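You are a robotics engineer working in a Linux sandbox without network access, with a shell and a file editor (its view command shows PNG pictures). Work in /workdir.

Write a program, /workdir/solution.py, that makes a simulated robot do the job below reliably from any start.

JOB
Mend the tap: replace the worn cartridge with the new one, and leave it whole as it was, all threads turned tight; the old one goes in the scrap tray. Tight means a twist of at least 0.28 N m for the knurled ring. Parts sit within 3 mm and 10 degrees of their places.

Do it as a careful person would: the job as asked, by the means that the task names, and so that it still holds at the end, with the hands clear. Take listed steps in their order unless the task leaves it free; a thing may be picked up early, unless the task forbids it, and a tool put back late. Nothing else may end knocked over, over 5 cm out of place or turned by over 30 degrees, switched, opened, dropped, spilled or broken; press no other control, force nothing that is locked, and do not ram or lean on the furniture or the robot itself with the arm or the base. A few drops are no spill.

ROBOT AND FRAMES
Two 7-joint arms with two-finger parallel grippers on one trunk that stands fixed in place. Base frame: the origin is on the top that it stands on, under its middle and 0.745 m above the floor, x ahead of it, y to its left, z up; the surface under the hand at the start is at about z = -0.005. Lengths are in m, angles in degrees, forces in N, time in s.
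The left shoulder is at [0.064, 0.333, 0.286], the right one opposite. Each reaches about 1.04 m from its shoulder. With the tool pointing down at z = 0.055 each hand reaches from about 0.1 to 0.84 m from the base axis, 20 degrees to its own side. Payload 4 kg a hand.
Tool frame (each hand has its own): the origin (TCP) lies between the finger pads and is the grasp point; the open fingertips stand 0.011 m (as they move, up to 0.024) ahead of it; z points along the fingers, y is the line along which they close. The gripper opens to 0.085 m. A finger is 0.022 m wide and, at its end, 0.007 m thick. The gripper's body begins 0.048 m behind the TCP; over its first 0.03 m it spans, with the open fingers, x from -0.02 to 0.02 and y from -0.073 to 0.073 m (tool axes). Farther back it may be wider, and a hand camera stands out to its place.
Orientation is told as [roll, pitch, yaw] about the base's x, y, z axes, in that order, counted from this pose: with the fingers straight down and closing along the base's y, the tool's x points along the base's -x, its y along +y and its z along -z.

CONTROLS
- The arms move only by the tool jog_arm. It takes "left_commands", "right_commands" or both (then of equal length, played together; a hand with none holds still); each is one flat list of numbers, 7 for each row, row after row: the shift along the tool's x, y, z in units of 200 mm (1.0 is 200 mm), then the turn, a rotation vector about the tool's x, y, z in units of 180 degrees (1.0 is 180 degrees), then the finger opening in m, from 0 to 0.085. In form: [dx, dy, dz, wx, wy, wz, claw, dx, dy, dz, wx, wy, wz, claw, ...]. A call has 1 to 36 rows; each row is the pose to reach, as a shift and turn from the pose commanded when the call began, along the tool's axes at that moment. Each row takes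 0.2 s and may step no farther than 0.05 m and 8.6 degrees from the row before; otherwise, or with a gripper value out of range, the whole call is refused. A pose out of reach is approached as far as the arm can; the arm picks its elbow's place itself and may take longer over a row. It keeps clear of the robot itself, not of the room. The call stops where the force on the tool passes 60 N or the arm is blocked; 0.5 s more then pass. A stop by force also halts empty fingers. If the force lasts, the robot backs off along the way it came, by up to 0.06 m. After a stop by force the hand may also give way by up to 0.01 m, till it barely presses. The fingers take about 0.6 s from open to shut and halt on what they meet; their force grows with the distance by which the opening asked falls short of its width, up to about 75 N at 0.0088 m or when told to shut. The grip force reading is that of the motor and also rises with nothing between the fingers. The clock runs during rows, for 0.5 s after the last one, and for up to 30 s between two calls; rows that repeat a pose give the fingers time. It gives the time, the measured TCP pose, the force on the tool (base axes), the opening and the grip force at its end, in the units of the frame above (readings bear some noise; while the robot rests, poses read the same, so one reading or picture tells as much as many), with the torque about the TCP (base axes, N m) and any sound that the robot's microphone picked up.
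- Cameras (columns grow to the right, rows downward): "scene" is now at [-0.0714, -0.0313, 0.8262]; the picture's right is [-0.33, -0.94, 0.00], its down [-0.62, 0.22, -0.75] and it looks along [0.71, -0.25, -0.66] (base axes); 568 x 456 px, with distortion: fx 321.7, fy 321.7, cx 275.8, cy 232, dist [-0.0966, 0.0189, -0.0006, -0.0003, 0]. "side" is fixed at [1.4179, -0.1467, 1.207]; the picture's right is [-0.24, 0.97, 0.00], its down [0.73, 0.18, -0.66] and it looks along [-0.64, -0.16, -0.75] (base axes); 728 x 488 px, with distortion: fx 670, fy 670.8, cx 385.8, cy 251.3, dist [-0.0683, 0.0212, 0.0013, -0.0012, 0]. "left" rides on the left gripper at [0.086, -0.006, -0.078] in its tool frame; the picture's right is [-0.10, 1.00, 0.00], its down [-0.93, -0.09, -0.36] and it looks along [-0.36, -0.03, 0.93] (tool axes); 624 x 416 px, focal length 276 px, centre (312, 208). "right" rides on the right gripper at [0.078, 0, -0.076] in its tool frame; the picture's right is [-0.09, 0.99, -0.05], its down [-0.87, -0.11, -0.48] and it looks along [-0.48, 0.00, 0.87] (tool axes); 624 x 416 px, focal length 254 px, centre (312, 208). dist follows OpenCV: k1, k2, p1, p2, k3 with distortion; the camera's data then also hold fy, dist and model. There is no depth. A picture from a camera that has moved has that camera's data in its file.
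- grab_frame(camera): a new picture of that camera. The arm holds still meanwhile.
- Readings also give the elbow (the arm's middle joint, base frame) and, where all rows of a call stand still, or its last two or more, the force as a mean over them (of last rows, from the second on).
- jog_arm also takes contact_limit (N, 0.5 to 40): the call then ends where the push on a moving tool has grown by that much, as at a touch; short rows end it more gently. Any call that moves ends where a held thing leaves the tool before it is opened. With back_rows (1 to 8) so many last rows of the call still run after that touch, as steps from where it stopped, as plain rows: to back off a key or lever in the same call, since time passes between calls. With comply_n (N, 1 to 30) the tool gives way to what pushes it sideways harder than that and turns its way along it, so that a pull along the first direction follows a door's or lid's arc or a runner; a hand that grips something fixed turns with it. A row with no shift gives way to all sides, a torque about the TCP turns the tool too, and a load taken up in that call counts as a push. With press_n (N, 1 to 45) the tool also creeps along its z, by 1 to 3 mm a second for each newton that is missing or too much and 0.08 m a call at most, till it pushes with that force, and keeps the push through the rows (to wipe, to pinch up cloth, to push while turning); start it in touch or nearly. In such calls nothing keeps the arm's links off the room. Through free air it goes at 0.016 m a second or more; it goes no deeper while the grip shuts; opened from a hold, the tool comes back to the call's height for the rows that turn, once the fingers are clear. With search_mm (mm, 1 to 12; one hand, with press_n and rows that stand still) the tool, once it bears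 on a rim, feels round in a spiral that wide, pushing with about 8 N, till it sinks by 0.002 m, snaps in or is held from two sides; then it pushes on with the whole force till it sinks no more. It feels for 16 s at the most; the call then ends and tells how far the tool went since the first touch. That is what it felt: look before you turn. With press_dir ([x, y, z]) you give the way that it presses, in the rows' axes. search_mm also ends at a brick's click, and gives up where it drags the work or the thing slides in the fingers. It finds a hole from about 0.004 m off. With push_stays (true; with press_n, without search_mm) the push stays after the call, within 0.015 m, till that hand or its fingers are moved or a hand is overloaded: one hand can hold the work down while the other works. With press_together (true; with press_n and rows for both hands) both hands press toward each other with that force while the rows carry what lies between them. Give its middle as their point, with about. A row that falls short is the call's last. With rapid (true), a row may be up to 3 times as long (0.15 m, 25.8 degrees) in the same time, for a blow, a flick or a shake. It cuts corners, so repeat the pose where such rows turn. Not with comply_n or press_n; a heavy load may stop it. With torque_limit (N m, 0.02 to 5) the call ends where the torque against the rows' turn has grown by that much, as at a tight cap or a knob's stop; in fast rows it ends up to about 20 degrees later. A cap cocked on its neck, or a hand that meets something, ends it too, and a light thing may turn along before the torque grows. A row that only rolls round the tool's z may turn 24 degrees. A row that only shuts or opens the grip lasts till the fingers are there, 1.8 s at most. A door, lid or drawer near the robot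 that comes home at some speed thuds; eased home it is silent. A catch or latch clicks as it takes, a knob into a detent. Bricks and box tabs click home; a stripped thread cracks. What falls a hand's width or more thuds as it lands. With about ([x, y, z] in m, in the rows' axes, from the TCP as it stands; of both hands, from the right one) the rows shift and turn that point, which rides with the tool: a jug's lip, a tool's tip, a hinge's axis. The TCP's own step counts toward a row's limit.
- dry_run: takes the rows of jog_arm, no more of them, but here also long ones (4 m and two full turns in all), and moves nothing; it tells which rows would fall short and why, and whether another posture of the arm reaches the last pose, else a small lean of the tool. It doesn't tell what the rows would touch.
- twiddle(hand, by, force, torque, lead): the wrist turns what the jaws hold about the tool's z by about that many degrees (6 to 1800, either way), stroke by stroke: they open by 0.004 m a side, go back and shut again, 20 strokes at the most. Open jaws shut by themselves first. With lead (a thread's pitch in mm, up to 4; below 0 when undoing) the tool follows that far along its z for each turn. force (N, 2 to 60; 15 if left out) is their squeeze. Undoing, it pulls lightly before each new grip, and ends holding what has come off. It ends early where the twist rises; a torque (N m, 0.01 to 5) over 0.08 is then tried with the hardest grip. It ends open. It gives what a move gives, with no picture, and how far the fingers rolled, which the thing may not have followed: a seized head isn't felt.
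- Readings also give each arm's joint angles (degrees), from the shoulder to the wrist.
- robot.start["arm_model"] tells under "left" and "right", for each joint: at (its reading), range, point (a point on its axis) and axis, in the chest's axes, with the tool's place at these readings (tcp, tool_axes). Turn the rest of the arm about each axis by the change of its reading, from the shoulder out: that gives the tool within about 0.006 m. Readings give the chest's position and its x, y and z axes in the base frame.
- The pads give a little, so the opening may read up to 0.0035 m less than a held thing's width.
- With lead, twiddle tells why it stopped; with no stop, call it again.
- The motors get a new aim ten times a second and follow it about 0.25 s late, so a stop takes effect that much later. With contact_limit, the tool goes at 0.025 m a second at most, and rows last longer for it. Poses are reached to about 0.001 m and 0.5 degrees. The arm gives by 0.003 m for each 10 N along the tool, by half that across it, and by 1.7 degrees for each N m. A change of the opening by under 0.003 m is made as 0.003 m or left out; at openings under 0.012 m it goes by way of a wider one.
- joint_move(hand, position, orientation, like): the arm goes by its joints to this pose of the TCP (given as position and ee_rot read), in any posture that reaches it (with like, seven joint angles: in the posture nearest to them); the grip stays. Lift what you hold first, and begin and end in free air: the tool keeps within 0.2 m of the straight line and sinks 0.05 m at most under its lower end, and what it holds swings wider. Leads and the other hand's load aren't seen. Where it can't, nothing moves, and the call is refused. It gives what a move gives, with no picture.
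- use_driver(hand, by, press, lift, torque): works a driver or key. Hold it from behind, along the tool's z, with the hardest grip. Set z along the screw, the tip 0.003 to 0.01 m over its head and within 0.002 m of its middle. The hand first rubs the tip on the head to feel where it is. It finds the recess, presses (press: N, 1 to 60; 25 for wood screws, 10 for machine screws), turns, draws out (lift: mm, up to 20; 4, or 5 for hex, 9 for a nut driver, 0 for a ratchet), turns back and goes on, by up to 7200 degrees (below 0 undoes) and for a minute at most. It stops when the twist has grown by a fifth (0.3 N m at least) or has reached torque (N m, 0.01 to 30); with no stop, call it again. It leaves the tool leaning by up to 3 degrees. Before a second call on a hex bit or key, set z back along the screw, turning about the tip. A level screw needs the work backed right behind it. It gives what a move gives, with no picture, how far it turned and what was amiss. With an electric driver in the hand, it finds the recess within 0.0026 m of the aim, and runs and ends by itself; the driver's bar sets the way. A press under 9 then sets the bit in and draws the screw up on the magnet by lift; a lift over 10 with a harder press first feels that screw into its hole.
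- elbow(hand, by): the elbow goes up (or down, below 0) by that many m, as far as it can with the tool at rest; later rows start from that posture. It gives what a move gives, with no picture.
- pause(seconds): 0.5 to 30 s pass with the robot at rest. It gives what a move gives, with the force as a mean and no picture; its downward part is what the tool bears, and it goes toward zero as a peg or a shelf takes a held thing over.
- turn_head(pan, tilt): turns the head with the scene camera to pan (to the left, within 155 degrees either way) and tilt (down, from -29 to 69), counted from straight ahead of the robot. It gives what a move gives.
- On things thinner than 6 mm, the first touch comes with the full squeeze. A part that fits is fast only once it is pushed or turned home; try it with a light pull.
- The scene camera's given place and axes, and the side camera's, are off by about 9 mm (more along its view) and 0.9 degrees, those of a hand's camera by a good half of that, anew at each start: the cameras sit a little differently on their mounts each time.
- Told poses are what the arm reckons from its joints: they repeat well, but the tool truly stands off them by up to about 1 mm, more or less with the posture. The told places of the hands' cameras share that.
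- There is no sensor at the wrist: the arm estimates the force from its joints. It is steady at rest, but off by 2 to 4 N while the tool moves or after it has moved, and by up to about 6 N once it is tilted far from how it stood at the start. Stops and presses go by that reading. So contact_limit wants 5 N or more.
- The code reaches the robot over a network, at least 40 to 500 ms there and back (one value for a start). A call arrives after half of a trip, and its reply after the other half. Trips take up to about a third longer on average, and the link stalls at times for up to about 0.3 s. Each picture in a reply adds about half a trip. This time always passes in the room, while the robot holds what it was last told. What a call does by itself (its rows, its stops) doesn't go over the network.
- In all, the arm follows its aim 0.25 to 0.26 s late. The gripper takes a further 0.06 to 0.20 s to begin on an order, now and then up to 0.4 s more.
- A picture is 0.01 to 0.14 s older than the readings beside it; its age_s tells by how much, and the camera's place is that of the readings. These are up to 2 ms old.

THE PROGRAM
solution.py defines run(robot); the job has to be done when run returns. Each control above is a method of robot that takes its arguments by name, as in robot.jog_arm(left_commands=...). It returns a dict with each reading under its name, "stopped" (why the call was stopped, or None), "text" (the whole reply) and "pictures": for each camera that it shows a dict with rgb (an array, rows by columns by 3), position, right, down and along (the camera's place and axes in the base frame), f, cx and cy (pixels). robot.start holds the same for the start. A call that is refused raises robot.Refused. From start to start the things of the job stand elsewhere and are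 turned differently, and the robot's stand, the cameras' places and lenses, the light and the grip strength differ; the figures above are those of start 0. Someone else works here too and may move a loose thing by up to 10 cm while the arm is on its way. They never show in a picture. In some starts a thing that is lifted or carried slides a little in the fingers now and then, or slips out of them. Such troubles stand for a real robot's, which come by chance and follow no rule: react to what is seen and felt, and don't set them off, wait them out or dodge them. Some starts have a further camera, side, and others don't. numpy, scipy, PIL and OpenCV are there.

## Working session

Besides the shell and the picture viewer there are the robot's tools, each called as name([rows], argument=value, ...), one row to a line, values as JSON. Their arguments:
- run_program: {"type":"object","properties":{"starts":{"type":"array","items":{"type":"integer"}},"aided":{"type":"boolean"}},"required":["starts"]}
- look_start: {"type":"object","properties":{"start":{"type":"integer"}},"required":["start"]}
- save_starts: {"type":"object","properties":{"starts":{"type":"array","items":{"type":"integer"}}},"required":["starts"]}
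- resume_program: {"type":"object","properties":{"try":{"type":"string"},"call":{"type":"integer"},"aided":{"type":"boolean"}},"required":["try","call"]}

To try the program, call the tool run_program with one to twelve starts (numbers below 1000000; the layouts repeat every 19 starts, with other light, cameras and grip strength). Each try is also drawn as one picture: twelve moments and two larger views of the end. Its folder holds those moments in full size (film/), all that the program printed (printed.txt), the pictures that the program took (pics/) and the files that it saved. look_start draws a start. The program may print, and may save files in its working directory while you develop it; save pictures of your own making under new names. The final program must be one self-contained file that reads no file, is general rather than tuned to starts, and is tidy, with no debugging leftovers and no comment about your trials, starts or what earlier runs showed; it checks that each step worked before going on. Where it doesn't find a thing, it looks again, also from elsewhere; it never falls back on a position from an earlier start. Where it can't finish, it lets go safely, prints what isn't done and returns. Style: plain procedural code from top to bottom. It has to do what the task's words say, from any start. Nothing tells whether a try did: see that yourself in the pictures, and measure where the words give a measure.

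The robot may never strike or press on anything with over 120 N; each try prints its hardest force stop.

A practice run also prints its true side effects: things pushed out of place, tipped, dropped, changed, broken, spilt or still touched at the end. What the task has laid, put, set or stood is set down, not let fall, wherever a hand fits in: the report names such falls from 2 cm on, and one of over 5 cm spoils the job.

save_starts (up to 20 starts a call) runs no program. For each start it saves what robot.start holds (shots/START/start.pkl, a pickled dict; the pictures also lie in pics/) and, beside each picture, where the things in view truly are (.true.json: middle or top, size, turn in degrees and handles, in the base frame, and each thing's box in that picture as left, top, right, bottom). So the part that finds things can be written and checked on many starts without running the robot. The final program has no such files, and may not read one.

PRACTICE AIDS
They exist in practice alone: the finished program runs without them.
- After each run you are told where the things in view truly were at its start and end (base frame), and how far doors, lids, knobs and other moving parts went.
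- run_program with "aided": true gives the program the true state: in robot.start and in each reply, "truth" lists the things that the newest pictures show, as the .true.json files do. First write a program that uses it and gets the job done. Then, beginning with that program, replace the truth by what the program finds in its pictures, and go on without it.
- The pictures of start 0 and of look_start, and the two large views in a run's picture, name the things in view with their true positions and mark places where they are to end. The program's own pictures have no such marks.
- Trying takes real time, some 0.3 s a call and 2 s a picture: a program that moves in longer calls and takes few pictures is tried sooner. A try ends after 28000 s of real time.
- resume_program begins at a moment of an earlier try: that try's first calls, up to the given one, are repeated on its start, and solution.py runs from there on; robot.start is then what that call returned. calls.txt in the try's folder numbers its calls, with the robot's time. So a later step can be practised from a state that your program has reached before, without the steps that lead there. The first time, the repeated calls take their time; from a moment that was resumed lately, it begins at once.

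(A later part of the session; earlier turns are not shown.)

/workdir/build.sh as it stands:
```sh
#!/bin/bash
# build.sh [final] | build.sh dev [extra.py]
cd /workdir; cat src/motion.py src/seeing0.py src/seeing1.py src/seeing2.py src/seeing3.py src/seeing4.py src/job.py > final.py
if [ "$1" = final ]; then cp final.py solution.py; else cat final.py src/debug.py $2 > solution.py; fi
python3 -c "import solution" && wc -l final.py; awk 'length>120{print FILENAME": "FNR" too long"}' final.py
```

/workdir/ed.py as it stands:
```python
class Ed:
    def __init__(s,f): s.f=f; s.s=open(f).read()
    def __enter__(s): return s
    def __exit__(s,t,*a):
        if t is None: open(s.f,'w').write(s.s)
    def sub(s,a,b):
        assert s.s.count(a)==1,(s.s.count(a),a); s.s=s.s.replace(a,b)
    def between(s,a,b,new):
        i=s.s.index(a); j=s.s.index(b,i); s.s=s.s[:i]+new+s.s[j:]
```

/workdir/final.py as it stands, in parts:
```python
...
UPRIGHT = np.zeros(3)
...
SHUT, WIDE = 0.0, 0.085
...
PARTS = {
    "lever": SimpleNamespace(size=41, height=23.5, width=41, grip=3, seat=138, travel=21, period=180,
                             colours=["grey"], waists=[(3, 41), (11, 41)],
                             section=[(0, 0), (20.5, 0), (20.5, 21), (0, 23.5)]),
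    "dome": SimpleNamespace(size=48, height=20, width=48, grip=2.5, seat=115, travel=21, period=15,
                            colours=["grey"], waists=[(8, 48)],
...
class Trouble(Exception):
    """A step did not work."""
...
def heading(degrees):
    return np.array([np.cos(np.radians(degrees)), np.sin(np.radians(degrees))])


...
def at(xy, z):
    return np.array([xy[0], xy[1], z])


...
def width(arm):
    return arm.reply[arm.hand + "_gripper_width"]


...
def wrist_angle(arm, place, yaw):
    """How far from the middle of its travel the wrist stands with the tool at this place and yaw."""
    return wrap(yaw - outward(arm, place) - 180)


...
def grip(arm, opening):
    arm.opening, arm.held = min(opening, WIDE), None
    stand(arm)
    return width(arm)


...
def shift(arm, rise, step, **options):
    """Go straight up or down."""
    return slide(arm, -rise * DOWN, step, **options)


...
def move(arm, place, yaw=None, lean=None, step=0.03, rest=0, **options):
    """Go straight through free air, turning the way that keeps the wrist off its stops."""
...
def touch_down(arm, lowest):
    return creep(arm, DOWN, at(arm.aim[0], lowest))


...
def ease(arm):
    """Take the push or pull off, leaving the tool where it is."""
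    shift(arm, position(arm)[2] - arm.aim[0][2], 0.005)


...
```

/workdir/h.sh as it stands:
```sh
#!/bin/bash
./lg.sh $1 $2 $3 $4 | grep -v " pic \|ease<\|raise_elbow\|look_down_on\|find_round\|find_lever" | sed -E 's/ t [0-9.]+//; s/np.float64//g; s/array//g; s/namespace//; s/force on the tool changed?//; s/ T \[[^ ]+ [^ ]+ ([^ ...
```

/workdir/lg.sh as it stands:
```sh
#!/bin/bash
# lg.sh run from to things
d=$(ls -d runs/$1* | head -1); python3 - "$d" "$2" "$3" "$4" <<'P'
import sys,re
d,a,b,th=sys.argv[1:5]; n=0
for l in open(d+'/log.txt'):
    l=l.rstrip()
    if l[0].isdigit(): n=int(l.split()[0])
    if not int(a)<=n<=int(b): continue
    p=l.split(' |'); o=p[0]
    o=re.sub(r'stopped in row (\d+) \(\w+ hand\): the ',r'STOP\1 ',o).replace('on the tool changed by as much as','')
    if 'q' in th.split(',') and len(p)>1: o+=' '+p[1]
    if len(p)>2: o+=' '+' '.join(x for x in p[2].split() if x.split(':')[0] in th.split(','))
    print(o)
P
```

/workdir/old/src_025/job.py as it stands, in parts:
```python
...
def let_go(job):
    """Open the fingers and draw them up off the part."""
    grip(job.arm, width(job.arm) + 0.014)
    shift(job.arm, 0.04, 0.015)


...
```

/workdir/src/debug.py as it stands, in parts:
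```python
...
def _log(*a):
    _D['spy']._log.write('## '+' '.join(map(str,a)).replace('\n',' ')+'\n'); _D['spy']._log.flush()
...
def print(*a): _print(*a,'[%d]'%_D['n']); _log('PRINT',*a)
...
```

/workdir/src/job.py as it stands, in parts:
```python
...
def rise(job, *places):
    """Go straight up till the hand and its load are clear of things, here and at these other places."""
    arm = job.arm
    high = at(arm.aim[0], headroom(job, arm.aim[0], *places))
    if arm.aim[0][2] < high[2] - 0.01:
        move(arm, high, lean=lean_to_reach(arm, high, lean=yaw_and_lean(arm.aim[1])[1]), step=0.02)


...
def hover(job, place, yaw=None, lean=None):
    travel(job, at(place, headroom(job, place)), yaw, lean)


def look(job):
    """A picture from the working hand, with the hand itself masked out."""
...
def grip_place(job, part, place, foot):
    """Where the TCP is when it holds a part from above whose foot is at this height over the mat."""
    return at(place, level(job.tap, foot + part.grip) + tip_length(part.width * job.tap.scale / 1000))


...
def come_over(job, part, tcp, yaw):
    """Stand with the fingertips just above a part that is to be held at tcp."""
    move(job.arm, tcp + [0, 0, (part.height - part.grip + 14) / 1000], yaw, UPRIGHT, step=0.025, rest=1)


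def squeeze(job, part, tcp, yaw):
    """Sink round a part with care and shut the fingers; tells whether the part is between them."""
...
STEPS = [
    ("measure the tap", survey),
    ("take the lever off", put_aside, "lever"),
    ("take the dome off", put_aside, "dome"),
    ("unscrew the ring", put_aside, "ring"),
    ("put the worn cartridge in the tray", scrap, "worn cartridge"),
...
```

```bash
cd /workdir && python3 - <<'E'
import pickle,glob,numpy as np,cv2
ims=[]
for r,n in (('044_start167',365),('044_start163',298),('044_start165',308),('044_start167',311),('044_start163',240),('044_start165',257)):
    p=pickle.load(open(f'runs/{r}/p{n:03d}.pkl','rb')); ims.append(p['rgb'][60:360,162:462])
im=np.vstack([np.hstack(ims[:3]),np.hstack(ims[3:])]); cv2.imwrite('tmp/perch.png',im[...,::-1])
E
for s in 167 149 151 165 163 147; do grep -h -B1 "DROP" runs/044_start$s/log.txt | grep -v "^--" | paste - - | python3 -c "
import sys,re
for l in sys.stdin:
    n=l.split('DROP ')[1].strip(); k={'le':'leve','do':'chro','ri':'knur','wo':'worn','ne':'new'}[n[:2]]
    m=re.search(k+r':\S+',l); print($s,n,re.search(r'\[(.*?)\]',l).group(1),m and m.group(0))"; done
```

```text
167 lever off 456.2 -246.8 190.0 leve:573,-329,57/-137/69
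167 worn cartridge off 455.8 -246.6 197.3 worn:458,-249,143/62/0
167 new cartridge on 458.5 -248.2 208.9 new:441,-239,132/48/59
149 dome off 439.9 253.9 180.7 chro:440,254,136/112/17
149 worn cartridge off 434.8 252.6 200.6 worn:441,257,151/126/10
149 new cartridge on 437.2 253.3 216.5 new:438,253,149/116/2
149 new cartridge off 438.0 254.9 211.2 new:427,258,146/97/26
149 ring on 435.4 254.9 187.5 knur:435,255,137/168/17
149 dome on 437.1 253.6 180.1 chro:436,253,130/118/0
151 lever off 412.7 295.6 186.1 leve:428,319,148/146/0
151 dome off 413.8 290.9 165.0 chro:412,294,123/148/0
151 worn cartridge off 412.8 297.7 193.9 worn:408,281,136/154/35
151 new cartridge on 414.7 294.8 211.3 new:421,281,131/-137/59
151 new cartridge off 413.5 293.3 211.9 new:430,299,123/-70/89
151 lever on 414.2 292.5 191.7 leve:430,319,147/145/15
165 dome off 448.8 -254.4 166.0 chro:448,-253,128/57/15
165 worn cartridge off 449.0 -255.5 194.2 worn:453,-255,143/55/4
165 new cartridge on 449.1 -257.3 207.3 new:436,-243,125/53/91
165 new cartridge off 450.3 -252.9 199.4 new:258,-351,20/-100/103
163 lever off 352.9 -412.8 204.5 leve:377,-434,158/47/0
163 dome off 354.1 -412.2 177.6 chro:352,-412,131/47/0
163 worn cartridge off 351.9 -411.8 210.0 worn:359,-414,151/48/9
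163 new cartridge on 352.0 -413.6 222.3 new:368,-398,139/45/64
147 worn cartridge off 494.0 -104.8 182.9 worn:501,-107,138/70/8
147 new cartridge on 499.5 -105.0 207.5 new:372,-152,18/88/93
147 ring on 496.9 -106.6 169.8 knur:497,-105,116/83/0
147 dome on 497.6 -106.4 159.2 chro:497,-105,120/76/0
147 lever on 496.9 -105.7 186.8 leve:515,-174,68/-129/72
```

View /workdir/tmp/perch.png

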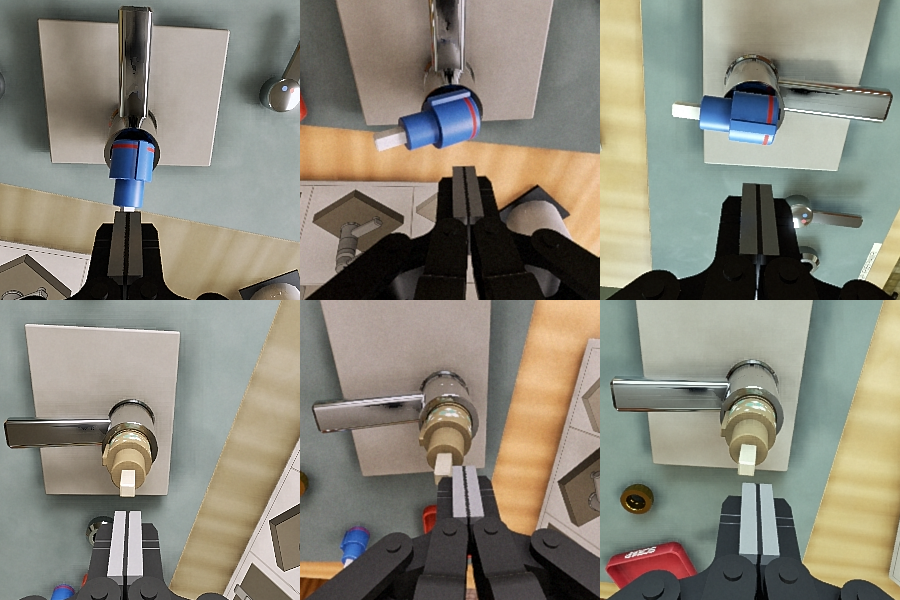

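```bash
cd /workdir && for s in 167 149 151 165 163 147; do echo "== $s"; grep -h "STAGE\|slide<squeeze<\|PRINT" runs/044_start$s/log.txt | cut -c1-70 | grep -B1 "slide<squeeze" | grep -v "^--" | cut -c1-64; done; ./h.sh 044_start151 56 72 leve 150 | grep -v "track_slab\|spot"; ./h.sh 044_start149 299 325 new 150 | grep -v "track_slab\|spot"; ./h.sh 044_start165 345 410 new 200 | grep "likely\|examine";  ./h.sh 044_start165 565 626 new 200 | grep "likely\|examine\|PRINT"
```

```text
== 167
## PRINT Trying to put the new cartridge in: (injected drop of t
377 slide<squeeze<take_off t 708.6 [456.0 -247.7 165.7] [0.0 -0.
## PRINT Trying to put the new cartridge in: the new cartridge i
460 slide<squeeze<take_off t 890.8 [456.1 -248.4 165.7] [0.1 0.0
## PRINT Trying to put the new cartridge in: the new cartridge i
542 slide<squeeze<take_off t 1069.4 [456.6 -248.1 165.4] [0.0 0.
## PRINT Trying to put the new cartridge in: the new cartridge i
625 slide<squeeze<take_off t 1254.8 [456.6 -248.7 165.8] [-0.2 0
## PRINT Trying to put the new cartridge in: the new cartridge i
710 slide<squeeze<take_off t 1446.1 [457.0 -247.5 166.1] [0.0 0.
== 149
## PRINT Trying to put the worn cartridge in the tray: (injected
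243 slide<squeeze<take_off t 464.3 [436.3 253.7 166.6] [-0.1 -0.
## PRINT Trying to put the new cartridge in: (injected drop of t
308 slide<squeeze<take_off t 580.4 [436.4 253.6 189.5] [0.3 0.0 
== 151
## PRINT Trying to put the worn cartridge in the tray: (injected
427 slide<squeeze<take_off t 901.1 [411.6 294.9 176.6] [0.1 0.0 
## PRINT Trying to put the new cartridge in: (injected drop of t
480 slide<squeeze<take_off t 995.5 [411.3 294.7 160.6] [0.2 0.0 
## PRINT Trying to put the new cartridge in: (injected drop of t
501 slide<squeeze<take_off t 1029.3 [411.6 294.3 164.7] [-0.1 -0
== 165
## PRINT Trying to put the new cartridge in: (injected drop of t
318 slide<squeeze<take_off t 554.1 [449.6 -254.4 166.0] [0.1 -0.
== 163
## PRINT Trying to put the worn cartridge in the tray: (injected
253 slide<squeeze<take_off t 460.9 [352.9 -412.3 164.8] [0.1 0.1
## PRINT Trying to put the new cartridge in: (injected drop of t
308 slide<squeeze<take_off t 549.9 [353.2 -411.9 172.3] [0.0 -0.
## PRINT Trying to put the new cartridge in: the new cartridge s
325 slide<squeeze<take_off t 575.5 [353.5 -411.3 172.3] [-0.2 -0
## PRINT Trying to put the new cartridge in: the new cartridge s
342 slide<squeeze<take_off t 601.8 [353.1 -412.5 172.0] [-0.1 -0
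## PRINT Trying to put the new cartridge in: the new cartridge s
361 slide<squeeze<take_off t 630.5 [352.3 -412.3 172.4] [-0.1 -0
## PRINT Trying to put the new cartridge in: the new cartridge i
443 slide<squeeze<take_off t 813.9 [352.7 -412.0 172.2] [-0.1 -0
== 147
## PRINT Trying to put the worn cartridge in the tray: (injected
231 slide<squeeze<take_off t 438.2 [497.0 -104.4 154.8] [-0.1 -0
57 grip<get_clear [413.2 295.4 228.7] [-0.2 0.1 -121.5] F [-2.3 -2.0 -2.9] T-0.16 w 12.0   leve:428,319,148/146/0
58 move<travel<hover [414.5 293.6 228.7] [-0.2 0.1 -121.5] F [-2.6 -1.6 -2.6] T-0.13 w 12.0   leve:428,319,148/146/0
60 move<take_off<put_aside [414.5 293.7 228.7] [-0.2 0.1 -121.5] F [-2.6 -1.4 -2.6] T-0.13 w 52.1   leve:428,319,148/146/0
61 move<come_over<take_off [414.6 293.2 192.8] [-0.2 0.0 -121.5] F [-0.5 -2.2 -0.2] T-0.1 w 52.1   leve:428,319,148/146/0
62 slide<creep<touch_down [414.1 293.4 158.2] [-0.2 0.0 -121.5] F [-0.6 -0.8 -0.4] T-0.21 w 52.1   leve:428,319,148/146/0
63 move<move_exactly<squeeze [414.3 293.4 158.5] [-0.2 0.1 -121.5] F [-0.7 -0.8 -0.3] T-0.21 w 52.1   leve:428,319,148/146/0
64 grip<squeeze<take_off [413.2 293.7 158.9] [-0.2 -0.3 -121.5] F [-3.6 -0.2 0.0] T-0.23 w 38.9   leve:428,319,148/149/1
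65 slide<pull<lift_lightly [413.6 293.7 165.0] [-0.3 -0.3 -121.6] F [-4.3 -0.9 -5.8] T-0.21 w 38.9   leve:429,320,154/149/0
66 slide<pull<lift_lightly [414.0 293.4 178.5] [0.0 -0.3 -121.5] F [-1.9 -1.4 -2.8] T-0.22 w 38.9   leve:429,319,167/149/1
## free_place ('lever', ([0.5548, 0.2019]))
67 move<rise<travel [413.8 293.0 229.0] [0.0 -0.3 -121.6] F [-1.0 1.1 -3.3] T-0.03 w 38.9   leve:429,319,218/149/1
68 move<travel<hover [554.8 202.1 228.6] [0.0 -0.3 -121.5] F [-1.5 -1.6 -2.9] T0.01 w 38.9   leve:570,228,217/149/1
69 move<set_down<park [555.2 202.2 112.9] [0.0 0.1 -121.6] F [-1.8 0.6 -1.6] T-0.03 w 0.0 STOP6 held thing left the tool; (M) {'heard': 'thud'} leve:5
70 check_hold<move<set_down [555.4 201.9 112.9] [0.1 0.1 -121.6] F [-2.0 0.4 -1.7] T-0.04 w 0.0   leve:562,97,15/-173/177
## PRINT Trying to take the lever off: the lever slipped.
72 grip<get_clear [555.3 202.0 112.7] [0.0 0.1 -121.6] F [-1.9 0.5 -1.4] T-0.04 w 12.0   leve:562,97,15/-173/177
300 grip<get_clear [437.3 255.0 225.6] [0.1 0.2 -63.5] F [0.0 -1.2 0.3] T-0.06 w 12.0   new:427,258,146/97/26
301 move<travel<hover [436.4 253.1 225.6] [-0.1 0.2 -153.3] F [-1.1 -1.3 0.4] T0.03 w 12.0   new:427,258,146/97/26
303 move<take_off<put_aside [436.7 253.4 225.8] [0.2 0.0 -63.2] F [-0.3 0.6 -0.4] T-0.06 w 27.9   new:427,258,146/97/26
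304 move<come_over<take_off [436.5 253.5 192.6] [0.2 0.1 -63.3] F [0.6 -1.5 1.1] T-0.05 w 27.9   new:427,258,146/97/26
305 slide<creep<touch_down [436.4 253.5 186.0] [0.1 0.1 -63.4] F [-0.4 -0.5 3.0] T-0.05 w 27.9 STOP6    new:427,258,146/97/26
306 slide<creep<touch_down [436.5 253.5 185.8] [0.2 0.0 -63.3] F [-0.8 -0.2 5.6] T-0.06 w 27.9   new:427,258,146/97/26
308 slide<squeeze<take_off [436.4 253.6 189.5] [0.3 0.0 -63.4] F [0.1 -1.3 0.9] T-0.12 w 27.9   new:427,258,146/97/26
309 grip<squeeze<take_off [436.5 253.6 189.6] [0.2 0.0 -63.4] F [0.1 -1.3 0.9] T-0.11 w 64.7   new:427,258,146/97/26
310 slide<creep<touch_down [436.2 253.5 165.8] [0.2 0.1 -63.4] F [0.8 -1.3 1.0] T0.09 w 64.7   new:427,258,146/97/26
311 move<move_exactly<squeeze [436.3 253.7 162.0] [0.2 0.0 -63.4] F [0.6 -1.2 0.7] T0.03 w 64.7   new:427,258,146/97/26
312 grip<squeeze<take_off [436.2 253.5 163.2] [-0.3 0.0 -63.4] F [-1.6 -1.3 4.4] T-0.1 w 34.8   new:427,263,145/98/33
313 slide<pull<lift_lightly [436.6 253.1 169.9] [-0.2 0.0 -63.4] F [0.4 0.0 -0.2] T-0.16 w 34.1   new:428,263,151/100/31
314 slide<pull<lift_lightly [437.1 253.6 208.4] [-0.2 0.0 -63.4] F [-1.3 0.0 -1.2] T-0.15 w 33.5   new:428,264,188/100/29
## free_place ('new cartridge', ([0.6435, 0.1774]))
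315 move<rise<travel [436.3 253.6 225.7] [-0.2 0.0 -63.4] F [0.8 -1.9 0.0] T-0.04 w 33.5   new:427,264,206/100/29
316 move<travel<hover [642.8 177.3 224.4] [0.2 -0.1 165.0] F [-1.5 0.3 -0.9] T-0.05 w 33.5   new:657,177,205/-32/29
317 move<travel<hover [643.1 177.4 225.5] [0.2 0.0 165.1] F [-1.2 0.0 -0.8] T-0.09 w 33.5   new:657,177,206/-32/29
318 move<set_down<park [643.7 177.3 103.4] [0.0 0.2 164.7] F [-0.5 -1.1 -0.5] T0.0 w 33.5   new:658,177,83/-33/28
319 slide<creep<touch_down [643.8 177.4 61.5] [0.0 0.1 164.8] F [0.6 -0.4 1.9] T0.05 w 33.5 STOP17   new:658,177,42/-33/28
320 slide<creep<touch_down [644.0 177.3 61.5] [0.0 0.1 164.8] F [-0.1 -0.4 4.3] T0.06 w 33.5   new:658,177,42/-33/28
322 grip<let_go<park [643.9 177.4 61.4] [0.0 0.0 164.8] F [0.4 -0.4 1.2] T0.06 w 48.0   new:631,168,38/-28/0
323 slide<let_go<park [643.5 176.9 101.5] [0.0 0.1 164.8] F [0.0 -0.9 -1.7] T-0.22 w 48.0   new:631,168,38/-28/0
## still_there ('new cartridge', np.False_)
## PRINT Trying to put the new cartridge in: the new cartridge does not stand where it was put.
## likely_places [[0.806, -0.203], [0.77, -0.255], [0.774, -0.315], [0.746, -0.119], [0.678, -0.027], [0.43, -0.407]]
## examine ('new cartridge', (-0.0), ([ 0.8541, -0.2229,  0.0329]), ([-0.6006, -0.7908,  0.1176]), ([ 0.7564, -0.5144,  0.4041]))
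## examine ('new cartridge', (-0.0), ([ 0.8205, -0.2956,  0.0843]), ([0.4672, 0.746 , 0.4745]), ([-0.2301,  0.6208, -0.7494]))
## examine ('new cartridge', (-0.0), ([ 0.824 , -0.3319,  0.044 ]), ([-0.5669,  0.6516, -0.504 ]), ([-0.2222, -0.7101, -0.6681]))
## examine ('new cartridge', (0.0), ([ 0.763 , -0.1019,  0.0122]), ([0.5305, 0.8477, 0.    ]), ([-0.8477,  0.5305,  0.    ]))
## examine ('new cartridge', (0.0), ([ 0.7047, -0.0456,  0.0168]), ([ 0.9424, -0.1625, -0.2925]), ([0.3013, 0.7922, 0.5307]))
## examine ('new cartridge', (0.0), ([ 0.4215, -0.4244,  0.0373]), ([ 0.1358, -0.1528,  0.9789]), ([-0.8307,  0.5209,  0.1966]))
## examine ('new cartridge', (-0.0), ([ 0.4688, -0.4662,  0.0444]), ([ 0.6241, -0.7813,  0.    ]), ([0.7813, 0.6241, 0.    ]))
## PRINT Trying to put the new cartridge in: the new cartridge is not to be found.
## likely_places [[0.402, -0.499], [0.038, -0.467], [0.158, -0.279], [0.43, -0.619], [0.47, -0.571], [0.666, -0.099]]
## examine ('new cartridge', (0.0), ([ 0.3972, -0.5118,  0.0337]), ([-0.101 , -0.366 ,  0.9251]), ([ 0.8796, -0.4674, -0.0889]))
## examine ('new cartridge', (-0.0), ([ 0.042 , -0.4697,  0.0316]), ([-0.8046,  0.5813,  0.1215]), ([0.4185, 0.41  , 0.8104]))
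## examine ('new cartridge', (0.18), ([ 0.1258, -0.3009,  0.0134]), ([-0.5199, -0.8542,  0.    ]), ([ 0.8542, -0.5199,  0.    ]))
## examine ('new cartridge', (0.0), ([ 0.4246, -0.6374,  0.0196]), ([-0.8309,  0.4483, -0.3296]), ([0.3764, 0.8891, 0.2603]))
## examine ('new cartridge', (0.0), ([ 0.4032, -0.5175,  0.0207]), ([-0.0077, -0.7938, -0.6081]), ([ 0.8596, -0.3159,  0.4016]))
## examine ('new cartridge', (0.0), ([ 0.6694, -0.0971,  0.0437]), ([ 0.0864,  0.1813, -0.9796]), ([-0.5261,  0.8433,  0.1097]))
## PRINT Trying to put the new cartridge in: a place is out of reach.
## PRINT Not done: put the new cartridge in; screw the ring tight; put the dome on; put the lever on; check the whole tap.
```

```bash
cd /workdir && ./h.sh 044_start149 240 250 worn 150 | grep -v "track_slab\|spot"; ./h.sh 044_start163 252 259 worn 150 | grep -v "track_slab\|spot"; python3 - <<'E'
import glob,re,collections
W=collections.Counter()
for d in sorted(glob.glob('runs/0[234]*_start*')):
    try: L=open(d+'/log.txt').read().split('\n')
    except: continue
    stage=''
    for l in L:
        if l.startswith('## STAGE'): stage=l
        if 'worn' in stage and ' grip<squeeze<take_off' in l: W[round(float(re.search(r' w (\S+)',l).group(1)))]+=1
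print(sorted(W.items()))
E
```

```text
240 slide<creep<touch_down [437.6 254.3 163.4] [0.4 -0.1 -63.2] F [2.2 0.3 1.2] T-0.12 w 39.3 STOP15   worn:442,258,150/126/14
241 slide<creep<touch_down [437.8 254.2 163.2] [0.2 -0.2 -63.1] F [2.4 1.5 5.6] T-0.11 w 39.6   worn:442,258,150/126/15
243 slide<squeeze<take_off [436.3 253.7 166.6] [-0.1 -0.1 -63.2] F [-0.1 0.2 -0.3] T-0.07 w 38.7   worn:441,257,151/126/11
244 grip<squeeze<take_off [436.5 253.8 166.7] [-0.1 -0.1 -63.2] F [-0.1 0.0 -0.5] T-0.08 w 64.7   worn:441,257,151/126/11
245 slide<creep<touch_down [436.5 253.9 149.6] [-0.1 -0.1 -63.2] F [0.7 0.1 1.2] T0.04 w 64.7   worn:441,257,151/126/11
246 move<move_exactly<squeeze [436.5 253.8 145.8] [-0.1 -0.1 -63.2] F [-0.3 0.0 0.6] T-0.05 w 64.7   worn:441,257,151/126/11
247 grip<squeeze<take_off [437.5 253.7 146.1] [0.0 0.0 -63.2] F [0.9 0.5 3.2] T-0.14 w 38.7   worn:437,255,153/123/4
248 slide<pull<lift_lightly [436.6 253.8 153.8] [0.0 0.0 -63.2] F [-0.3 0.0 0.3] T-0.29 w 38.7   worn:436,255,161/123/4
249 slide<pull<lift_lightly [436.6 254.1 192.0] [0.0 0.0 -63.2] F [0.3 -0.4 0.4] T-0.18 w 38.7   worn:436,255,199/123/4
250 move<rise<travel [436.3 253.6 225.7] [0.0 0.0 -63.2] F [-0.3 -1.2 -1.1] T-0.19 w 38.7   worn:436,255,233/123/4
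253 slide<squeeze<take_off [352.9 -412.3 164.8] [0.1 0.1 45.8] F [-0.5 -0.2 -1.1] T0.01 w 38.9   worn:359,-416,150/49/11
254 grip<squeeze<take_off [352.9 -412.4 165.9] [0.1 0.1 45.8] F [-0.7 0.2 -1.1] T-0.09 w 64.7   worn:359,-416,150/49/11
255 slide<creep<touch_down [352.8 -412.0 149.6] [0.1 0.1 45.8] F [-0.1 0.2 1.6] T0.18 w 64.7   worn:359,-416,150/49/11
256 move<move_exactly<squeeze [353.4 -412.2 145.8] [0.1 0.1 45.8] F [-0.1 0.5 1.1] T0.02 w 64.7   worn:359,-416,150/49/11
257 move<move_exactly<squeeze [353.4 -412.2 145.8] [0.1 0.1 46.3] F [0.0 0.6 1.1] T0.02 w 64.7   worn:359,-416,150/49/11
258 move<move_exactly<squeeze [352.4 -411.6 145.7] [0.1 0.1 45.8] F [-0.5 0.0 0.4] T-0.12 w 64.7   worn:359,-416,150/49/11
259 grip<squeeze<take_off [353.5 -412.1 146.2] [-0.4 -0.2 45.7] F [2.0 -0.9 0.0] T0.0 w 38.9   worn:354,-412,151/47/3
[(0, 27), (22, 36), (23, 29), (24, 45), (25, 1), (35, 3), (37, 1), (39, 2), (65, 4)]
```

```bash
cd /workdir && grep -l "grip<squeeze<take_off.* w 6[45]\.[0-9] " runs/0[234]*_start*/log.txt; grep -h "grip<squeeze<take_off.* w 6[45]\.[0-9] " runs/0[234]*_start*/log.txt | cut -c1-330 | head -4; grep -n "def squeeze" -A14 src/job.py; grep -n "def take_off" -A26 src/job.py
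```

```text
runs/044_start147/log.txt
runs/044_start149/log.txt
runs/044_start151/log.txt
runs/044_start163/log.txt
runs/044_start165/log.txt
runs/044_start167/log.txt
232 grip<squeeze<take_off t 439.4 [497.4 -104.6 154.9] [-0.1 -0.1 72.1] F [0.3 1.4 0.2] T [-0.12 0.16 -0.01] w 64.8   |q 38 34 18 91 -12 57 -125 |new:609,98,35/101/0 knur:440,-354,10/-77/0 chro:575,-348,11/174/0 leve:461,-270,15/70/0 worn:501,-108,138/70/10 mixe:527,-116,55/70/0 scra:506,114,12/-41/0
244 grip<squeeze<take_off t 465.5 [436.5 253.8 166.7] [-0.1 -0.1 -63.2] F [-0.1 0.0 -0.5] T [0.11 -0.14 -0.08] w 64.7   |q 16 20 6 110 -3 50 -125 |new:344,230,38/81/0 knur:472,467,10/79/0 chro:564,6,12/-38/0 leve:538,105,16/117/0 worn:441,257,151/126/11 mixe:469,269,60/117/0 scra:336,450,12/19/0
309 grip<squeeze<take_off t 581.7 [436.5 253.6 189.6] [0.2 0.0 -63.4] F [0.1 -1.3 0.9] T [0.28 -0.04 -0.11] w 64.7   |q 24 18 17 109 -6 54 -121 |new:427,258,146/97/26 knur:472,467,10/79/0 chro:564,6,12/-38/0 leve:538,105,16/117/0 worn:336,451,42/27/0 mixe:469,269,60/117/0 scra:336,450,12/19/0
428 grip<squeeze<take_off t 902.4 [411.6 294.9 176.6] [0.1 0.0 -50.7] F [-0.6 -1.4 -2.1] T [0.28 0.0 -0.14] w 64.8   |q 28 16 28 116 -10 50 -124 |new:375,466,38/-108/0 knur:629,164,12/28/0 chro:532,155,13/-2/0 leve:604,277,17/149/0 worn:409,281,136/156/35 mixe:429,322,58/148/0 scra:246,511,16/30/0
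321:def squeeze(job, part, tcp, yaw):
322-    """Sink round a part with care and shut the fingers; tells whether the part is between them."""
323-    if touch_down(job.arm, tcp[2]):     # it may sit high and askew, so that only wider fingers pass it
324-        ease(job.arm)
325-        shift(job.arm, 0.004, 0.002)
326-        grip(job.arm, part.size / 1000 + 0.03)
327-        if touch_down(job.arm, tcp[2] + 0.004):
328-            raise Trouble("the fingers came down on something")
329-    move_exactly(job.arm, tcp, yaw)
330-    widths = np.array([part.width] + [across for _, across in part.waists]) * job.tap.scale / 1000
331-    return abs(grip(job.arm, SHUT) - widths).min() < 0.004
332-
333-
334-def hold(job, name, yaw):
335-    """Note that the fingers hold a part from above, turned by this yaw against it."""
717:def take_off(job, name):
718-    """Take a part off the tap; tells whether it was still on it."""
719-    arm, part = job.arm, PARTS[name]
720-    follow_tap(job)
721-    arm.opening = open_for(job, part)
722-    if name == "ring" and not job.felt_offset.any():
723-        feel_column(job, grip_place(job, part, job.tap.place, part.seat))
724-    tcp = grip_place(job, part, job.tap.place, part.seat)
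725-    yaw = work_yaw(job, -90 * helper_side(job))
726-    if name == "lever":
727-        yaw = wrist_yaw(arm, tcp, wrap(wrist_angle(arm, tcp, job.tap.yaw), 180))
728-    if name == "ring":
729-        yaw = wrist_yaw(arm, tcp, -STROKE / 2)
730-    move(arm, arm.aim[0], yaw, UPRIGHT)
731-    come_over(job, part, tcp, yaw)
732-    if not squeeze(job, part, tcp, yaw):
733-        let_go(arm)
734-        return False
735-    if name != "ring":
736-        hold(job, name, yaw - job.tap.yaw)
737-        draw_out(job, name)
738-    elif not lifts_off(job):
739-        unscrew(job, tcp)
740-    return True
741-
742-
743-def put_aside(job, name):
```

```bash
cd /workdir && cat > tmp/p4.py <<'E'
import sys; sys.path.insert(0,'.')
from ed import Ed
with Ed('src/job.py') as e:
    e.sub('''    if touch_down(job.arm, tcp[2]):     # it may sit high and askew, so that only wider fingers pass it
        ease(job.arm)
        shift(job.arm, 0.004, 0.002)
        grip(job.arm, part.size / 1000 + 0.03)
        if touch_down(job.arm, tcp[2] + 0.004):
            raise Trouble("the fingers came down on something")
''','''    if touch_down(job.arm, tcp[2]):
        raise Trouble("the fingers came down on something")
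''')
    e.sub('''def take_off(job, name):
    """Take a part off the tap; tells whether it was still on it."""
    arm, part = job.arm, PARTS[name]
''','''def reach_round(job, part, tcp, yaw):
    """Bring the fingers round a part on the tap, and tell their yaw.

    A part that has fallen back may sit high and askew; then they try again wider, and at last also crosswise.
    """
    arm = job.arm
    move(arm, arm.aim[0], yaw, UPRIGHT)
    come_over(job, part, tcp + [0, 0, 0.025 * (job.attempt > 0)], yaw)
    for turned in (0, 90):
        if not touch_down(arm, tcp[2]):
            break
        rise(job)
        arm.opening = part.size / 1000 + 0.03
        yaw -= np.copysign(turned, wrist_angle(arm, tcp, yaw))
        hover(job, tcp, yaw, UPRIGHT)
    return yaw


def take_off(job, name):
    """Take a part off the tap, a cartridge by its neck or however it lies there; tells whether it was still on it."""
    arm, is_cartridge = job.arm, "cartridge" in name
    part = PARTS["worn cartridge" if is_cartridge else name]
''')
    e.sub('''    move(arm, arm.aim[0], yaw, UPRIGHT)
    come_over(job, part, tcp, yaw)
    if not squeeze(job, part, tcp, yaw):
        let_go(arm)
        return False
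''','''    yaw = reach_round(job, part, tcp, yaw)
    if not (squeeze(job, part, tcp, yaw) or is_cartridge and width(arm) > 0.02):
        let_go(arm)
        return False
''')
E
python3 tmp/p4.py && cat > e11.py <<'E'

import random
def _maybe(job,name,phase,count):
    rng=_D.setdefault('rng',random.Random(int(job.tap.scale*1e6))); arm=job.arm
    T=_D.setdefault('tags',{}); T[name,phase]=T.get((name,phase),0)+1
    if T[name,phase]>count: return
    part=PARTS[name]
    pl=grip_place(job,part,job.tap.place+heading(rng.uniform(0,360))*rng.uniform(0.0025,0.006 if 'worn' in name else 0.004),part.seat+part.travel+rng.uniform(6,20))
    move(arm,pl,rest=2)
    grip(arm,width(arm)+0.008); _log('DROP',name,phase); rise(job); grip(arm,SHUT); look(job)
    raise Trouble('(injected drop of the %s over the column)'%name)
_draw=draw_out
def draw_out(job,name):
    _draw(job,name); _maybe(job,name,'off',int('worn' in name))
_fit=fit_on
def fit_on(job,name,yaw,n):
    move(job.arm,at(job.tap.place,job.arm.aim[0][2]),yaw,UPRIGHT)
    _maybe(job,name,'on',int('cart' in name)); _fit(job,name,yaw,n)
del STEPS[6:]
E
./build.sh dev e11.py
```

```text
1943 final.py
```

run_program(starts=[167,149,151,165,163,156,158,160], aided=true)

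```text
start 167: the program ran to its end; ended at 869 s after 455 calls; force stops 0; side effects: none; picture: runs/045_start167/film.png
truly, at the start (base frame, m): new cartridge middle [0.676, -0.037, 0.038], turned -154.0 degrees; chrome dome middle [0.457, -0.248, 0.122], turned 63.0 degrees; tap lever middle [0.484, -0.261, 0.147], turned 63.0 degrees; scrap tray top [0.583, -0.004, 0.009], turned 168.0 degrees; tap leaflet middle [0.286, 0.033, 0.124], turned 51.0 degrees; mixer tap middle [0.486, -0.263, 0.058], turned 63.0 degrees; tap repair board middle [0.492, -0.255, 0.001], turned 51.0 degrees
truly, at the end (base frame, m): new cartridge middle [0.481, -0.26, 0.112], turned 63.0 degrees; knurled ring middle [0.383, -0.498, 0.013], turned 66.0 degrees; chrome dome middle [0.566, -0.116, 0.014], turned -159.0 degrees; tap lever middle [0.437, -0.423, 0.018], turned 63.0 degrees; worn cartridge middle [0.598, 0.007, 0.042], turned 178.0 degrees; scrap tray top [0.583, -0.005, 0.009], turned 168.0 degrees; mixer tap middle [0.509, -0.275, 0.058], turned 63.0 degrees; tap repair board middle [0.493, -0.256, 0.001], turned 51.0 degrees; scrap tray middle [0.583, -0.005, 0.015], turned 168.0 degrees; tap leaflet middle [0.286, 0.033, 0.124], turned 51.0 degrees
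Trying to put the worn cartridge in the tray: (injected drop of the worn cartridge over the column). [216]
Trying to put the new cartridge in: (injected drop of the new cartridge over the column). [274]
Trying to put the new cartridge in: the new cartridge does not stand where it was put. [305]
The tap is mended, and the worn cartridge is in the tray. [454]

start 149: the program ran to its end; ended at 859 s after 440 calls; force stops 0; side effects: none; picture: runs/045_start149/film.png
truly, at the start (base frame, m): new cartridge middle [0.343, 0.23, 0.038], turned 81.0 degrees; chrome dome middle [0.437, 0.253, 0.129], turned 117.0 degrees; tap lever middle [0.466, 0.268, 0.157], turned 117.0 degrees; scrap tray top [0.336, 0.45, 0.005], turned 19.0 degrees; tap leaflet middle [0.212, 0.058, 0.131], turned 115.0 degrees; mixer tap middle [0.469, 0.269, 0.06], turned 117.0 degrees; tap repair board middle [0.477, 0.255, -0.002], turned 126.0 degrees; scrap tray middle [0.336, 0.45, 0.012], turned 19.0 degrees
truly, at the end (base frame, m): new cartridge middle [0.438, 0.254, 0.119], turned 117.0 degrees; knurled ring middle [0.468, 0.471, 0.01], turned 79.0 degrees; chrome dome middle [0.558, 0.001, 0.012], turned -33.0 degrees; tap lever middle [0.562, 0.115, 0.016], turned 116.0 degrees; worn cartridge middle [0.358, 0.458, 0.026], turned 57.0 degrees; scrap tray top [0.336, 0.45, 0.005], turned 19.0 degrees; mixer tap middle [0.469, 0.269, 0.06], turned 117.0 degrees; tap repair board middle [0.478, 0.255, -0.002], turned 126.0 degrees; scrap tray middle [0.336, 0.45, 0.012], turned 19.0 degrees; tap leaflet middle [0.212, 0.058, 0.131], turned 115.0 degrees
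Trying to put the worn cartridge in the tray: (injected drop of the worn cartridge over the column). [211]
Trying to put the new cartridge in: (injected drop of the new cartridge over the column). [265]
Trying to put the new cartridge in: the new cartridge does not stand where it was put. [296]
The tap is mended, and the worn cartridge is in the tray. [440]

start 151: the program ran to its end; ended at 790 s after 391 calls; force stops 0; side effects: none; picture: runs/045_start151/film.png
truly, at the start (base frame, m): new cartridge middle [0.375, 0.466, 0.038], turned -108.0 degrees; chrome dome middle [0.412, 0.294, 0.121], turned 148.0 degrees; tap lever middle [0.428, 0.319, 0.147], turned 148.0 degrees; scrap tray top [0.246, 0.51, 0.008], turned 30.0 degrees; tap leaflet middle [0.312, 0.065, 0.139], turned 139.0 degrees; mixer tap middle [0.429, 0.321, 0.058], turned 148.0 degrees; tap repair board middle [0.454, 0.332, 0.001], turned 137.0 degrees
truly, at the end (base frame, m): new cartridge middle [0.411, 0.295, 0.112], turned 147.0 degrees; knurled ring middle [0.622, 0.343, 0.012], turned 45.0 degrees; chrome dome middle [0.572, 0.108, 0.013], turned 10.0 degrees; tap lever middle [0.572, 0.228, 0.017], turned 148.0 degrees; worn cartridge middle [0.271, 0.537, 0.029], turned 133.0 degrees; scrap tray top [0.247, 0.51, 0.008], turned 30.0 degrees; mixer tap middle [0.428, 0.321, 0.058], turned 147.0 degrees; tap repair board middle [0.455, 0.332, 0.001], turned 137.0 degrees; tap leaflet middle [0.311, 0.064, 0.139], turned 139.0 degrees; scrap tray middle [0.247, 0.51, 0.016], turned 30.0 degrees
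Trying to put the worn cartridge in the tray: (injected drop of the worn cartridge over the column). [194]
Trying to put the new cartridge in: (injected drop of the new cartridge over the column). [250]
The tap is mended, and the worn cartridge is in the tray. [391]

start 165: the program ran to its end; ended at 875 s after 470 calls; force stops 0; side effects: none; picture: runs/045_start165/film.png
truly, at the start (base frame, m): new cartridge middle [0.574, -0.083, 0.039], turned -48.0 degrees; chrome dome middle [0.45, -0.254, 0.122], turned 57.0 degrees; tap lever middle [0.475, -0.27, 0.147], turned 57.0 degrees; scrap tray top [0.71, -0.075, 0.01], turned -13.0 degrees; tap leaflet middle [0.252, -0.028, 0.124], turned 66.0 degrees; mixer tap middle [0.477, -0.271, 0.059], turned 57.0 degrees; tap repair board middle [0.497, -0.278, 0.003], turned 53.0 degrees
truly, at the end (base frame, m): new cartridge middle [0.451, -0.255, 0.112], turned 57.0 degrees; knurled ring middle [0.654, -0.203, 0.014], turned 18.0 degrees; chrome dome middle [0.383, -0.519, 0.015], turned 147.0 degrees; tap lever middle [0.438, -0.445, 0.019], turned 57.0 degrees; worn cartridge middle [0.701, -0.08, 0.043], turned -158.0 degrees; scrap tray top [0.711, -0.075, 0.01], turned -13.0 degrees; mixer tap middle [0.478, -0.272, 0.059], turned 57.0 degrees; tap repair board middle [0.498, -0.279, 0.003], turned 53.0 degrees; tap leaflet middle [0.252, -0.028, 0.124], turned 66.0 degrees; scrap tray middle [0.711, -0.075, 0.017], turned -13.0 degrees
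Trying to put the worn cartridge in the tray: (injected drop of the worn cartridge over the column). [239]
Trying to put the new cartridge in: (injected drop of the new cartridge over the column). [293]
Trying to put the new cartridge in: the new cartridge does not stand where it was put. [321]
The tap is mended, and the worn cartridge is in the tray. [470]

start 163: the program ran to its end; ended at 759 s after 398 calls; force stops 0; side effects: none; picture: runs/045_start163/film.png
truly, at the start (base frame, m): new cartridge middle [0.626, -0.351, 0.037], turned 28.0 degrees; chrome dome middle [0.353, -0.412, 0.129], turned 46.0 degrees; tap lever middle [0.377, -0.435, 0.157], turned 46.0 degrees; scrap tray top [0.515, -0.238, 0.004], turned 47.0 degrees; mixer tap middle [0.379, -0.437, 0.059], turned 46.0 degrees; tap repair board middle [0.395, -0.47, -0.003], turned 37.0 degrees; tap leaflet middle [0.283, -0.109, 0.129], turned 42.0 degrees
truly, at the end (base frame, m): new cartridge middle [0.354, -0.413, 0.119], turned 46.0 degrees; knurled ring middle [0.592, -0.481, 0.009], turned 156.0 degrees; chrome dome middle [0.249, -0.705, 0.011], turned 118.0 degrees; tap lever middle [0.31, -0.634, 0.015], turned 46.0 degrees; worn cartridge middle [0.477, -0.245, 0.024], turned -133.0 degrees; scrap tray top [0.515, -0.238, 0.004], turned 47.0 degrees; mixer tap middle [0.379, -0.437, 0.059], turned 46.0 degrees; tap repair board middle [0.396, -0.471, -0.003], turned 37.0 degrees; scrap tray middle [0.515, -0.238, 0.011], turned 47.0 degrees; tap leaflet middle [0.283, -0.109, 0.129], turned 42.0 degrees
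Trying to put the worn cartridge in the tray: (injected drop of the worn cartridge over the column). [206]
Trying to put the new cartridge in: (injected drop of the new cartridge over the column). [261]
The tap is mended, and the worn cartridge is in the tray. [398]

start 156: the program ran to its end; ended at 623 s after 348 calls; force stops 0; side effects: none; picture: runs/045_start156/film.png
truly, at the start (base frame, m): new cartridge middle [0.748, -0.273, 0.037], turned 46.0 degrees; chrome dome middle [0.561, -0.305, 0.122], turned 45.0 degrees; tap lever middle [0.583, -0.327, 0.148], turned 45.0 degrees; scrap tray top [0.748, -0.139, 0.007], turned 62.0 degrees; tap leaflet middle [0.348, -0.044, 0.138], turned 61.0 degrees
truly, at the end (base frame, m): new cartridge middle [0.56, -0.308, 0.112], turned 45.0 degrees; knurled ring middle [0.621, -0.136, 0.011], turned -136.0 degrees; chrome dome middle [0.545, -0.523, 0.012], turned 153.0 degrees; tap lever middle [0.407, -0.38, 0.016], turned 47.0 degrees; worn cartridge middle [0.752, -0.138, 0.041], turned -161.0 degrees; scrap tray top [0.749, -0.139, 0.007], turned 62.0 degrees; mixer tap middle [0.583, -0.33, 0.057], turned 45.0 degrees; tap repair board middle [0.566, -0.348, -0.001], turned 48.0 degrees; scrap tray middle [0.749, -0.139, 0.014], turned 62.0 degrees; tap leaflet middle [0.348, -0.044, 0.138], turned 61.0 degrees
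Trying to put the worn cartridge in the tray: (injected drop of the worn cartridge over the column). [195]
Trying to put the new cartridge in: (injected drop of the new cartridge over the column). [249]
The tap is mended, and the worn cartridge is in the tray. [348]

start 158: the program ran to its end; ended at 914 s after 492 calls; force stops 0; side effects: none; picture: runs/045_start158/film.png
truly, at the start (base frame, m): new cartridge middle [0.664, -0.264, 0.041], turned 91.0 degrees; chrome dome middle [0.414, -0.356, 0.132], turned 45.0 degrees; tap lever middle [0.438, -0.379, 0.16], turned 45.0 degrees; scrap tray top [0.589, -0.134, 0.008], turned 139.0 degrees; tap leaflet middle [0.258, -0.067, 0.125], turned 62.0 degrees; mixer tap middle [0.439, -0.381, 0.063], turned 45.0 degrees
truly, at the end (base frame, m): new cartridge middle [0.414, -0.359, 0.122], turned 47.0 degrees; knurled ring middle [0.331, -0.65, 0.013], turned 6.0 degrees; chrome dome middle [0.352, -0.555, 0.014], turned 141.0 degrees; tap lever middle [0.53, -0.233, 0.018], turned 45.0 degrees; worn cartridge middle [0.591, -0.138, 0.045], turned -147.0 degrees; scrap tray top [0.589, -0.135, 0.008], turned 139.0 degrees; mixer tap middle [0.439, -0.383, 0.063], turned 46.0 degrees; tap repair board middle [0.454, -0.367, 0.0], turned 44.0 degrees; scrap tray middle [0.589, -0.135, 0.015], turned 139.0 degrees; tap leaflet middle [0.258, -0.067, 0.125], turned 62.0 degrees
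Trying to put the worn cartridge in the tray: (injected drop of the worn cartridge over the column). [271]
Trying to put the new cartridge in: (injected drop of the new cartridge over the column). [327]
Trying to put the new cartridge in: the new cartridge does not stand where it was put. [352]
The tap is mended, and the worn cartridge is in the tray. [492]

start 160: the program ran to its end; ended at 943 s after 498 calls; force stops 0; side effects: none; picture: runs/045_start160/film.png
truly, at the start (base frame, m): new cartridge middle [0.68, 0.117, 0.042], turned 131.0 degrees; chrome dome middle [0.446, -0.078, 0.13], turned 80.0 degrees; tap lever middle [0.478, -0.083, 0.156], turned 80.0 degrees; scrap tray top [0.538, 0.115, 0.01], turned -120.0 degrees; mixer tap middle [0.48, -0.083, 0.063], turned 80.0 degrees; tap leaflet middle [0.193, 0.039, 0.131], turned 83.0 degrees; tap repair board middle [0.508, -0.079, 0.003], turned 79.0 degrees
truly, at the end (base frame, m): new cartridge middle [0.445, -0.08, 0.12], turned 81.0 degrees; knurled ring middle [0.534, -0.345, 0.015], turned -97.0 degrees; chrome dome middle [0.586, -0.259, 0.017], turned -171.0 degrees; tap lever middle [0.458, -0.257, 0.021], turned 80.0 degrees; worn cartridge middle [0.539, 0.115, 0.046], turned -135.0 degrees; scrap tray top [0.539, 0.115, 0.01], turned -120.0 degrees; mixer tap middle [0.478, -0.085, 0.063], turned 81.0 degrees; tap repair board middle [0.51, -0.079, 0.003], turned 79.0 degrees; scrap tray middle [0.539, 0.115, 0.017], turned -120.0 degrees; tap leaflet middle [0.193, 0.039, 0.131], turned 83.0 degrees
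Trying to put the worn cartridge in the tray: (injected drop of the worn cartridge over the column). [221]
Trying to put the new cartridge in: (injected drop of the new cartridge over the column). [326]
Trying to put the new cartridge in: the new cartridge does not stand where it was put. [354]
The tap is mended, and the worn cartridge is in the tray. [498]
```

```bash
cd /workdir && python3 - <<'E'
import re,numpy as np
last=None
for l in open('runs/045_start167/log.txt'):
    m=re.search(r'mixe:(-?\d+),(-?\d+)',l)
    if m:
        p=np.array([int(m.group(1)),int(m.group(2))])
        if last is not None and abs(p-last).max()>2: print(l[:60],last,p)
        last=p
E
./h.sh 045_start167 278 300 new,mixe 175 | grep -v "track_slab\|spot"
```

```text
293 grip<squeeze<take_off t 546.1 [456.2 -247.9 134.5] [-0.4 [ 486 -263] [ 509 -275]
279 move<reach_round<take_off [457.6 -248.0 230.5] [-0.1 0.0 63.1] F [0.9 -1.2 1.2] T-0.09 w 36.0   new:442,-239,132/59/59 mixe:486,-263,58/63/0
280 move<come_over<reach_round [457.3 -247.5 210.9] [-0.1 0.0 63.1] F [1.0 -1.8 1.8] T0.01 w 36.0   new:442,-239,132/59/59 mixe:486,-263,58/63/0
281 slide<creep<touch_down [456.6 -248.3 157.5] [0.0 0.0 63.1] F [1.4 -1.9 1.5] T-0.09 w 36.0 STOP24   new:441,-238,124/60/91 mixe:486,-263,58/63/0
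282 slide<creep<touch_down [456.9 -248.3 157.4] [0.0 0.0 63.1] F [1.0 -2.2 4.8] T-0.08 w 36.0   new:441,-238,124/59/91 mixe:486,-263,58/63/0
283 move<rise<reach_round [457.1 -247.8 230.0] [-0.2 0.0 63.1] F [0.9 -1.7 -0.2] T-0.14 w 36.0   new:441,-238,125/59/91 mixe:486,-263,58/63/0
284 move<travel<hover [457.2 -247.8 229.7] [-0.1 0.0 63.1] F [0.5 -2.1 -0.7] T-0.06 w 64.8   new:441,-238,125/59/91 mixe:486,-263,58/63/0
285 slide<creep<touch_down [456.9 -248.1 149.4] [0.1 0.0 63.1] F [2.1 -3.0 2.7] T-0.1 w 65.2 STOP34   new:442,-239,126/59/102 mixe:486,-263,58/63/0
286 slide<creep<touch_down [455.9 -247.2 147.8] [0.2 0.0 63.2] F [0.6 -2.8 5.9] T-0.12 w 65.5   new:441,-238,126/59/107 mixe:486,-263,58/63/0
287 slide<creep<touch_down [453.5 -245.2 144.3] [0.9 0.0 63.3] F [1.5 -2.5 4.2] T-0.01 w 65.2 STOP4   new:439,-237,128/59/124 mixe:486,-263,58/63/0
288 slide<creep<touch_down [452.9 -244.8 143.0] [1.0 0.0 63.3] F [-0.2 -2.1 5.2] T-0.09 w 65.5   new:438,-236,128/59/128 mixe:486,-263,58/63/0
289 slide<creep<touch_down [451.4 -244.2 140.1] [1.3 0.0 63.4] F [-2.9 -0.7 7.5] T-0.01 w 65.9   new:436,-235,128/60/137 mixe:486,-263,58/63/0
290 move<move_exactly<squeeze [451.4 -244.2 140.0] [1.3 0.0 63.4] F [-2.9 -0.6 7.5] T-0.01 w 65.9   new:436,-235,128/60/137 mixe:486,-263,58/63/0
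291 move<move_exactly<squeeze [454.0 -245.6 142.5] [0.7 -0.1 63.2] F [-10.1 3.1 13.9] T-0.14 w 67.3   new:439,-236,128/59/129 mixe:486,-263,58/63/0
292 move<move_exactly<squeeze [454.2 -245.5 140.9] [0.7 -0.2 63.5] F [-15.8 6.7 19.1] T-0.08 w 68.8   new:438,-236,129/60/134 mixe:486,-263,58/63/0
293 grip<squeeze<take_off [456.2 -247.9 134.5] [-0.4 0.3 63.5] F [-10.0 2.8 5.1] T-0.01 w 43.9   new:452,-244,123/63/162 mixe:509,-275,58/63/0
294 slide<pull<lift_lightly [463.1 -251.7 142.4] [-1.3 0.1 63.1] F [1.0 -2.3 -2.1] T-0.16 w 42.5   new:460,-248,131/63/165 mixe:509,-275,58/63/0
295 slide<pull<lift_lightly [462.1 -251.4 176.5] [-1.4 0.1 63.2] F [0.7 -0.6 -1.4] T-0.25 w 42.5   new:459,-248,165/63/165 mixe:509,-275,58/63/0
## free_place ('new cartridge', ([ 0.6408, -0.1655]))
296 move<rise<travel [460.4 -249.8 223.8] [-1.4 0.1 63.2] F [1.3 -1.3 -0.3] T-0.21 w 42.5   new:457,-247,213/63/165 mixe:509,-275,58/63/0
297 move<travel<hover [641.5 -166.3 228.9] [0.0 0.1 -165.0] F [0.7 -1.8 0.0] T-0.04 w 42.5   new:641,-171,218/-166/163 mixe:509,-275,58/63/0
298 move<travel<hover [641.5 -165.6 230.0] [0.0 0.1 -165.1] F [1.1 -1.9 -0.7] T-0.07 w 42.5   new:641,-171,219/-166/163 mixe:509,-275,58/63/0
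299 move<set_down<park [641.1 -166.2 102.5] [0.1 0.1 -165.1] F [2.1 -1.8 0.2] T-0.14 w 42.5   new:641,-171,91/-166/163 mixe:509,-275,58/63/0
300 slide<creep<touch_down [641.2 -166.5 49.4] [0.2 0.0 -165.2] F [2.0 -1.1 0.4] T-0.03 w 41.8 STOP22   new:641,-171,39/-166/165 mixe:509,-275,58/63/0
```

```bash
cd /workdir && cp -r src old/src_045 && ./build.sh final && grep -c "truth\|_Spy\|pickle\|open(" solution.py
```

```text
1943 final.py
0
```

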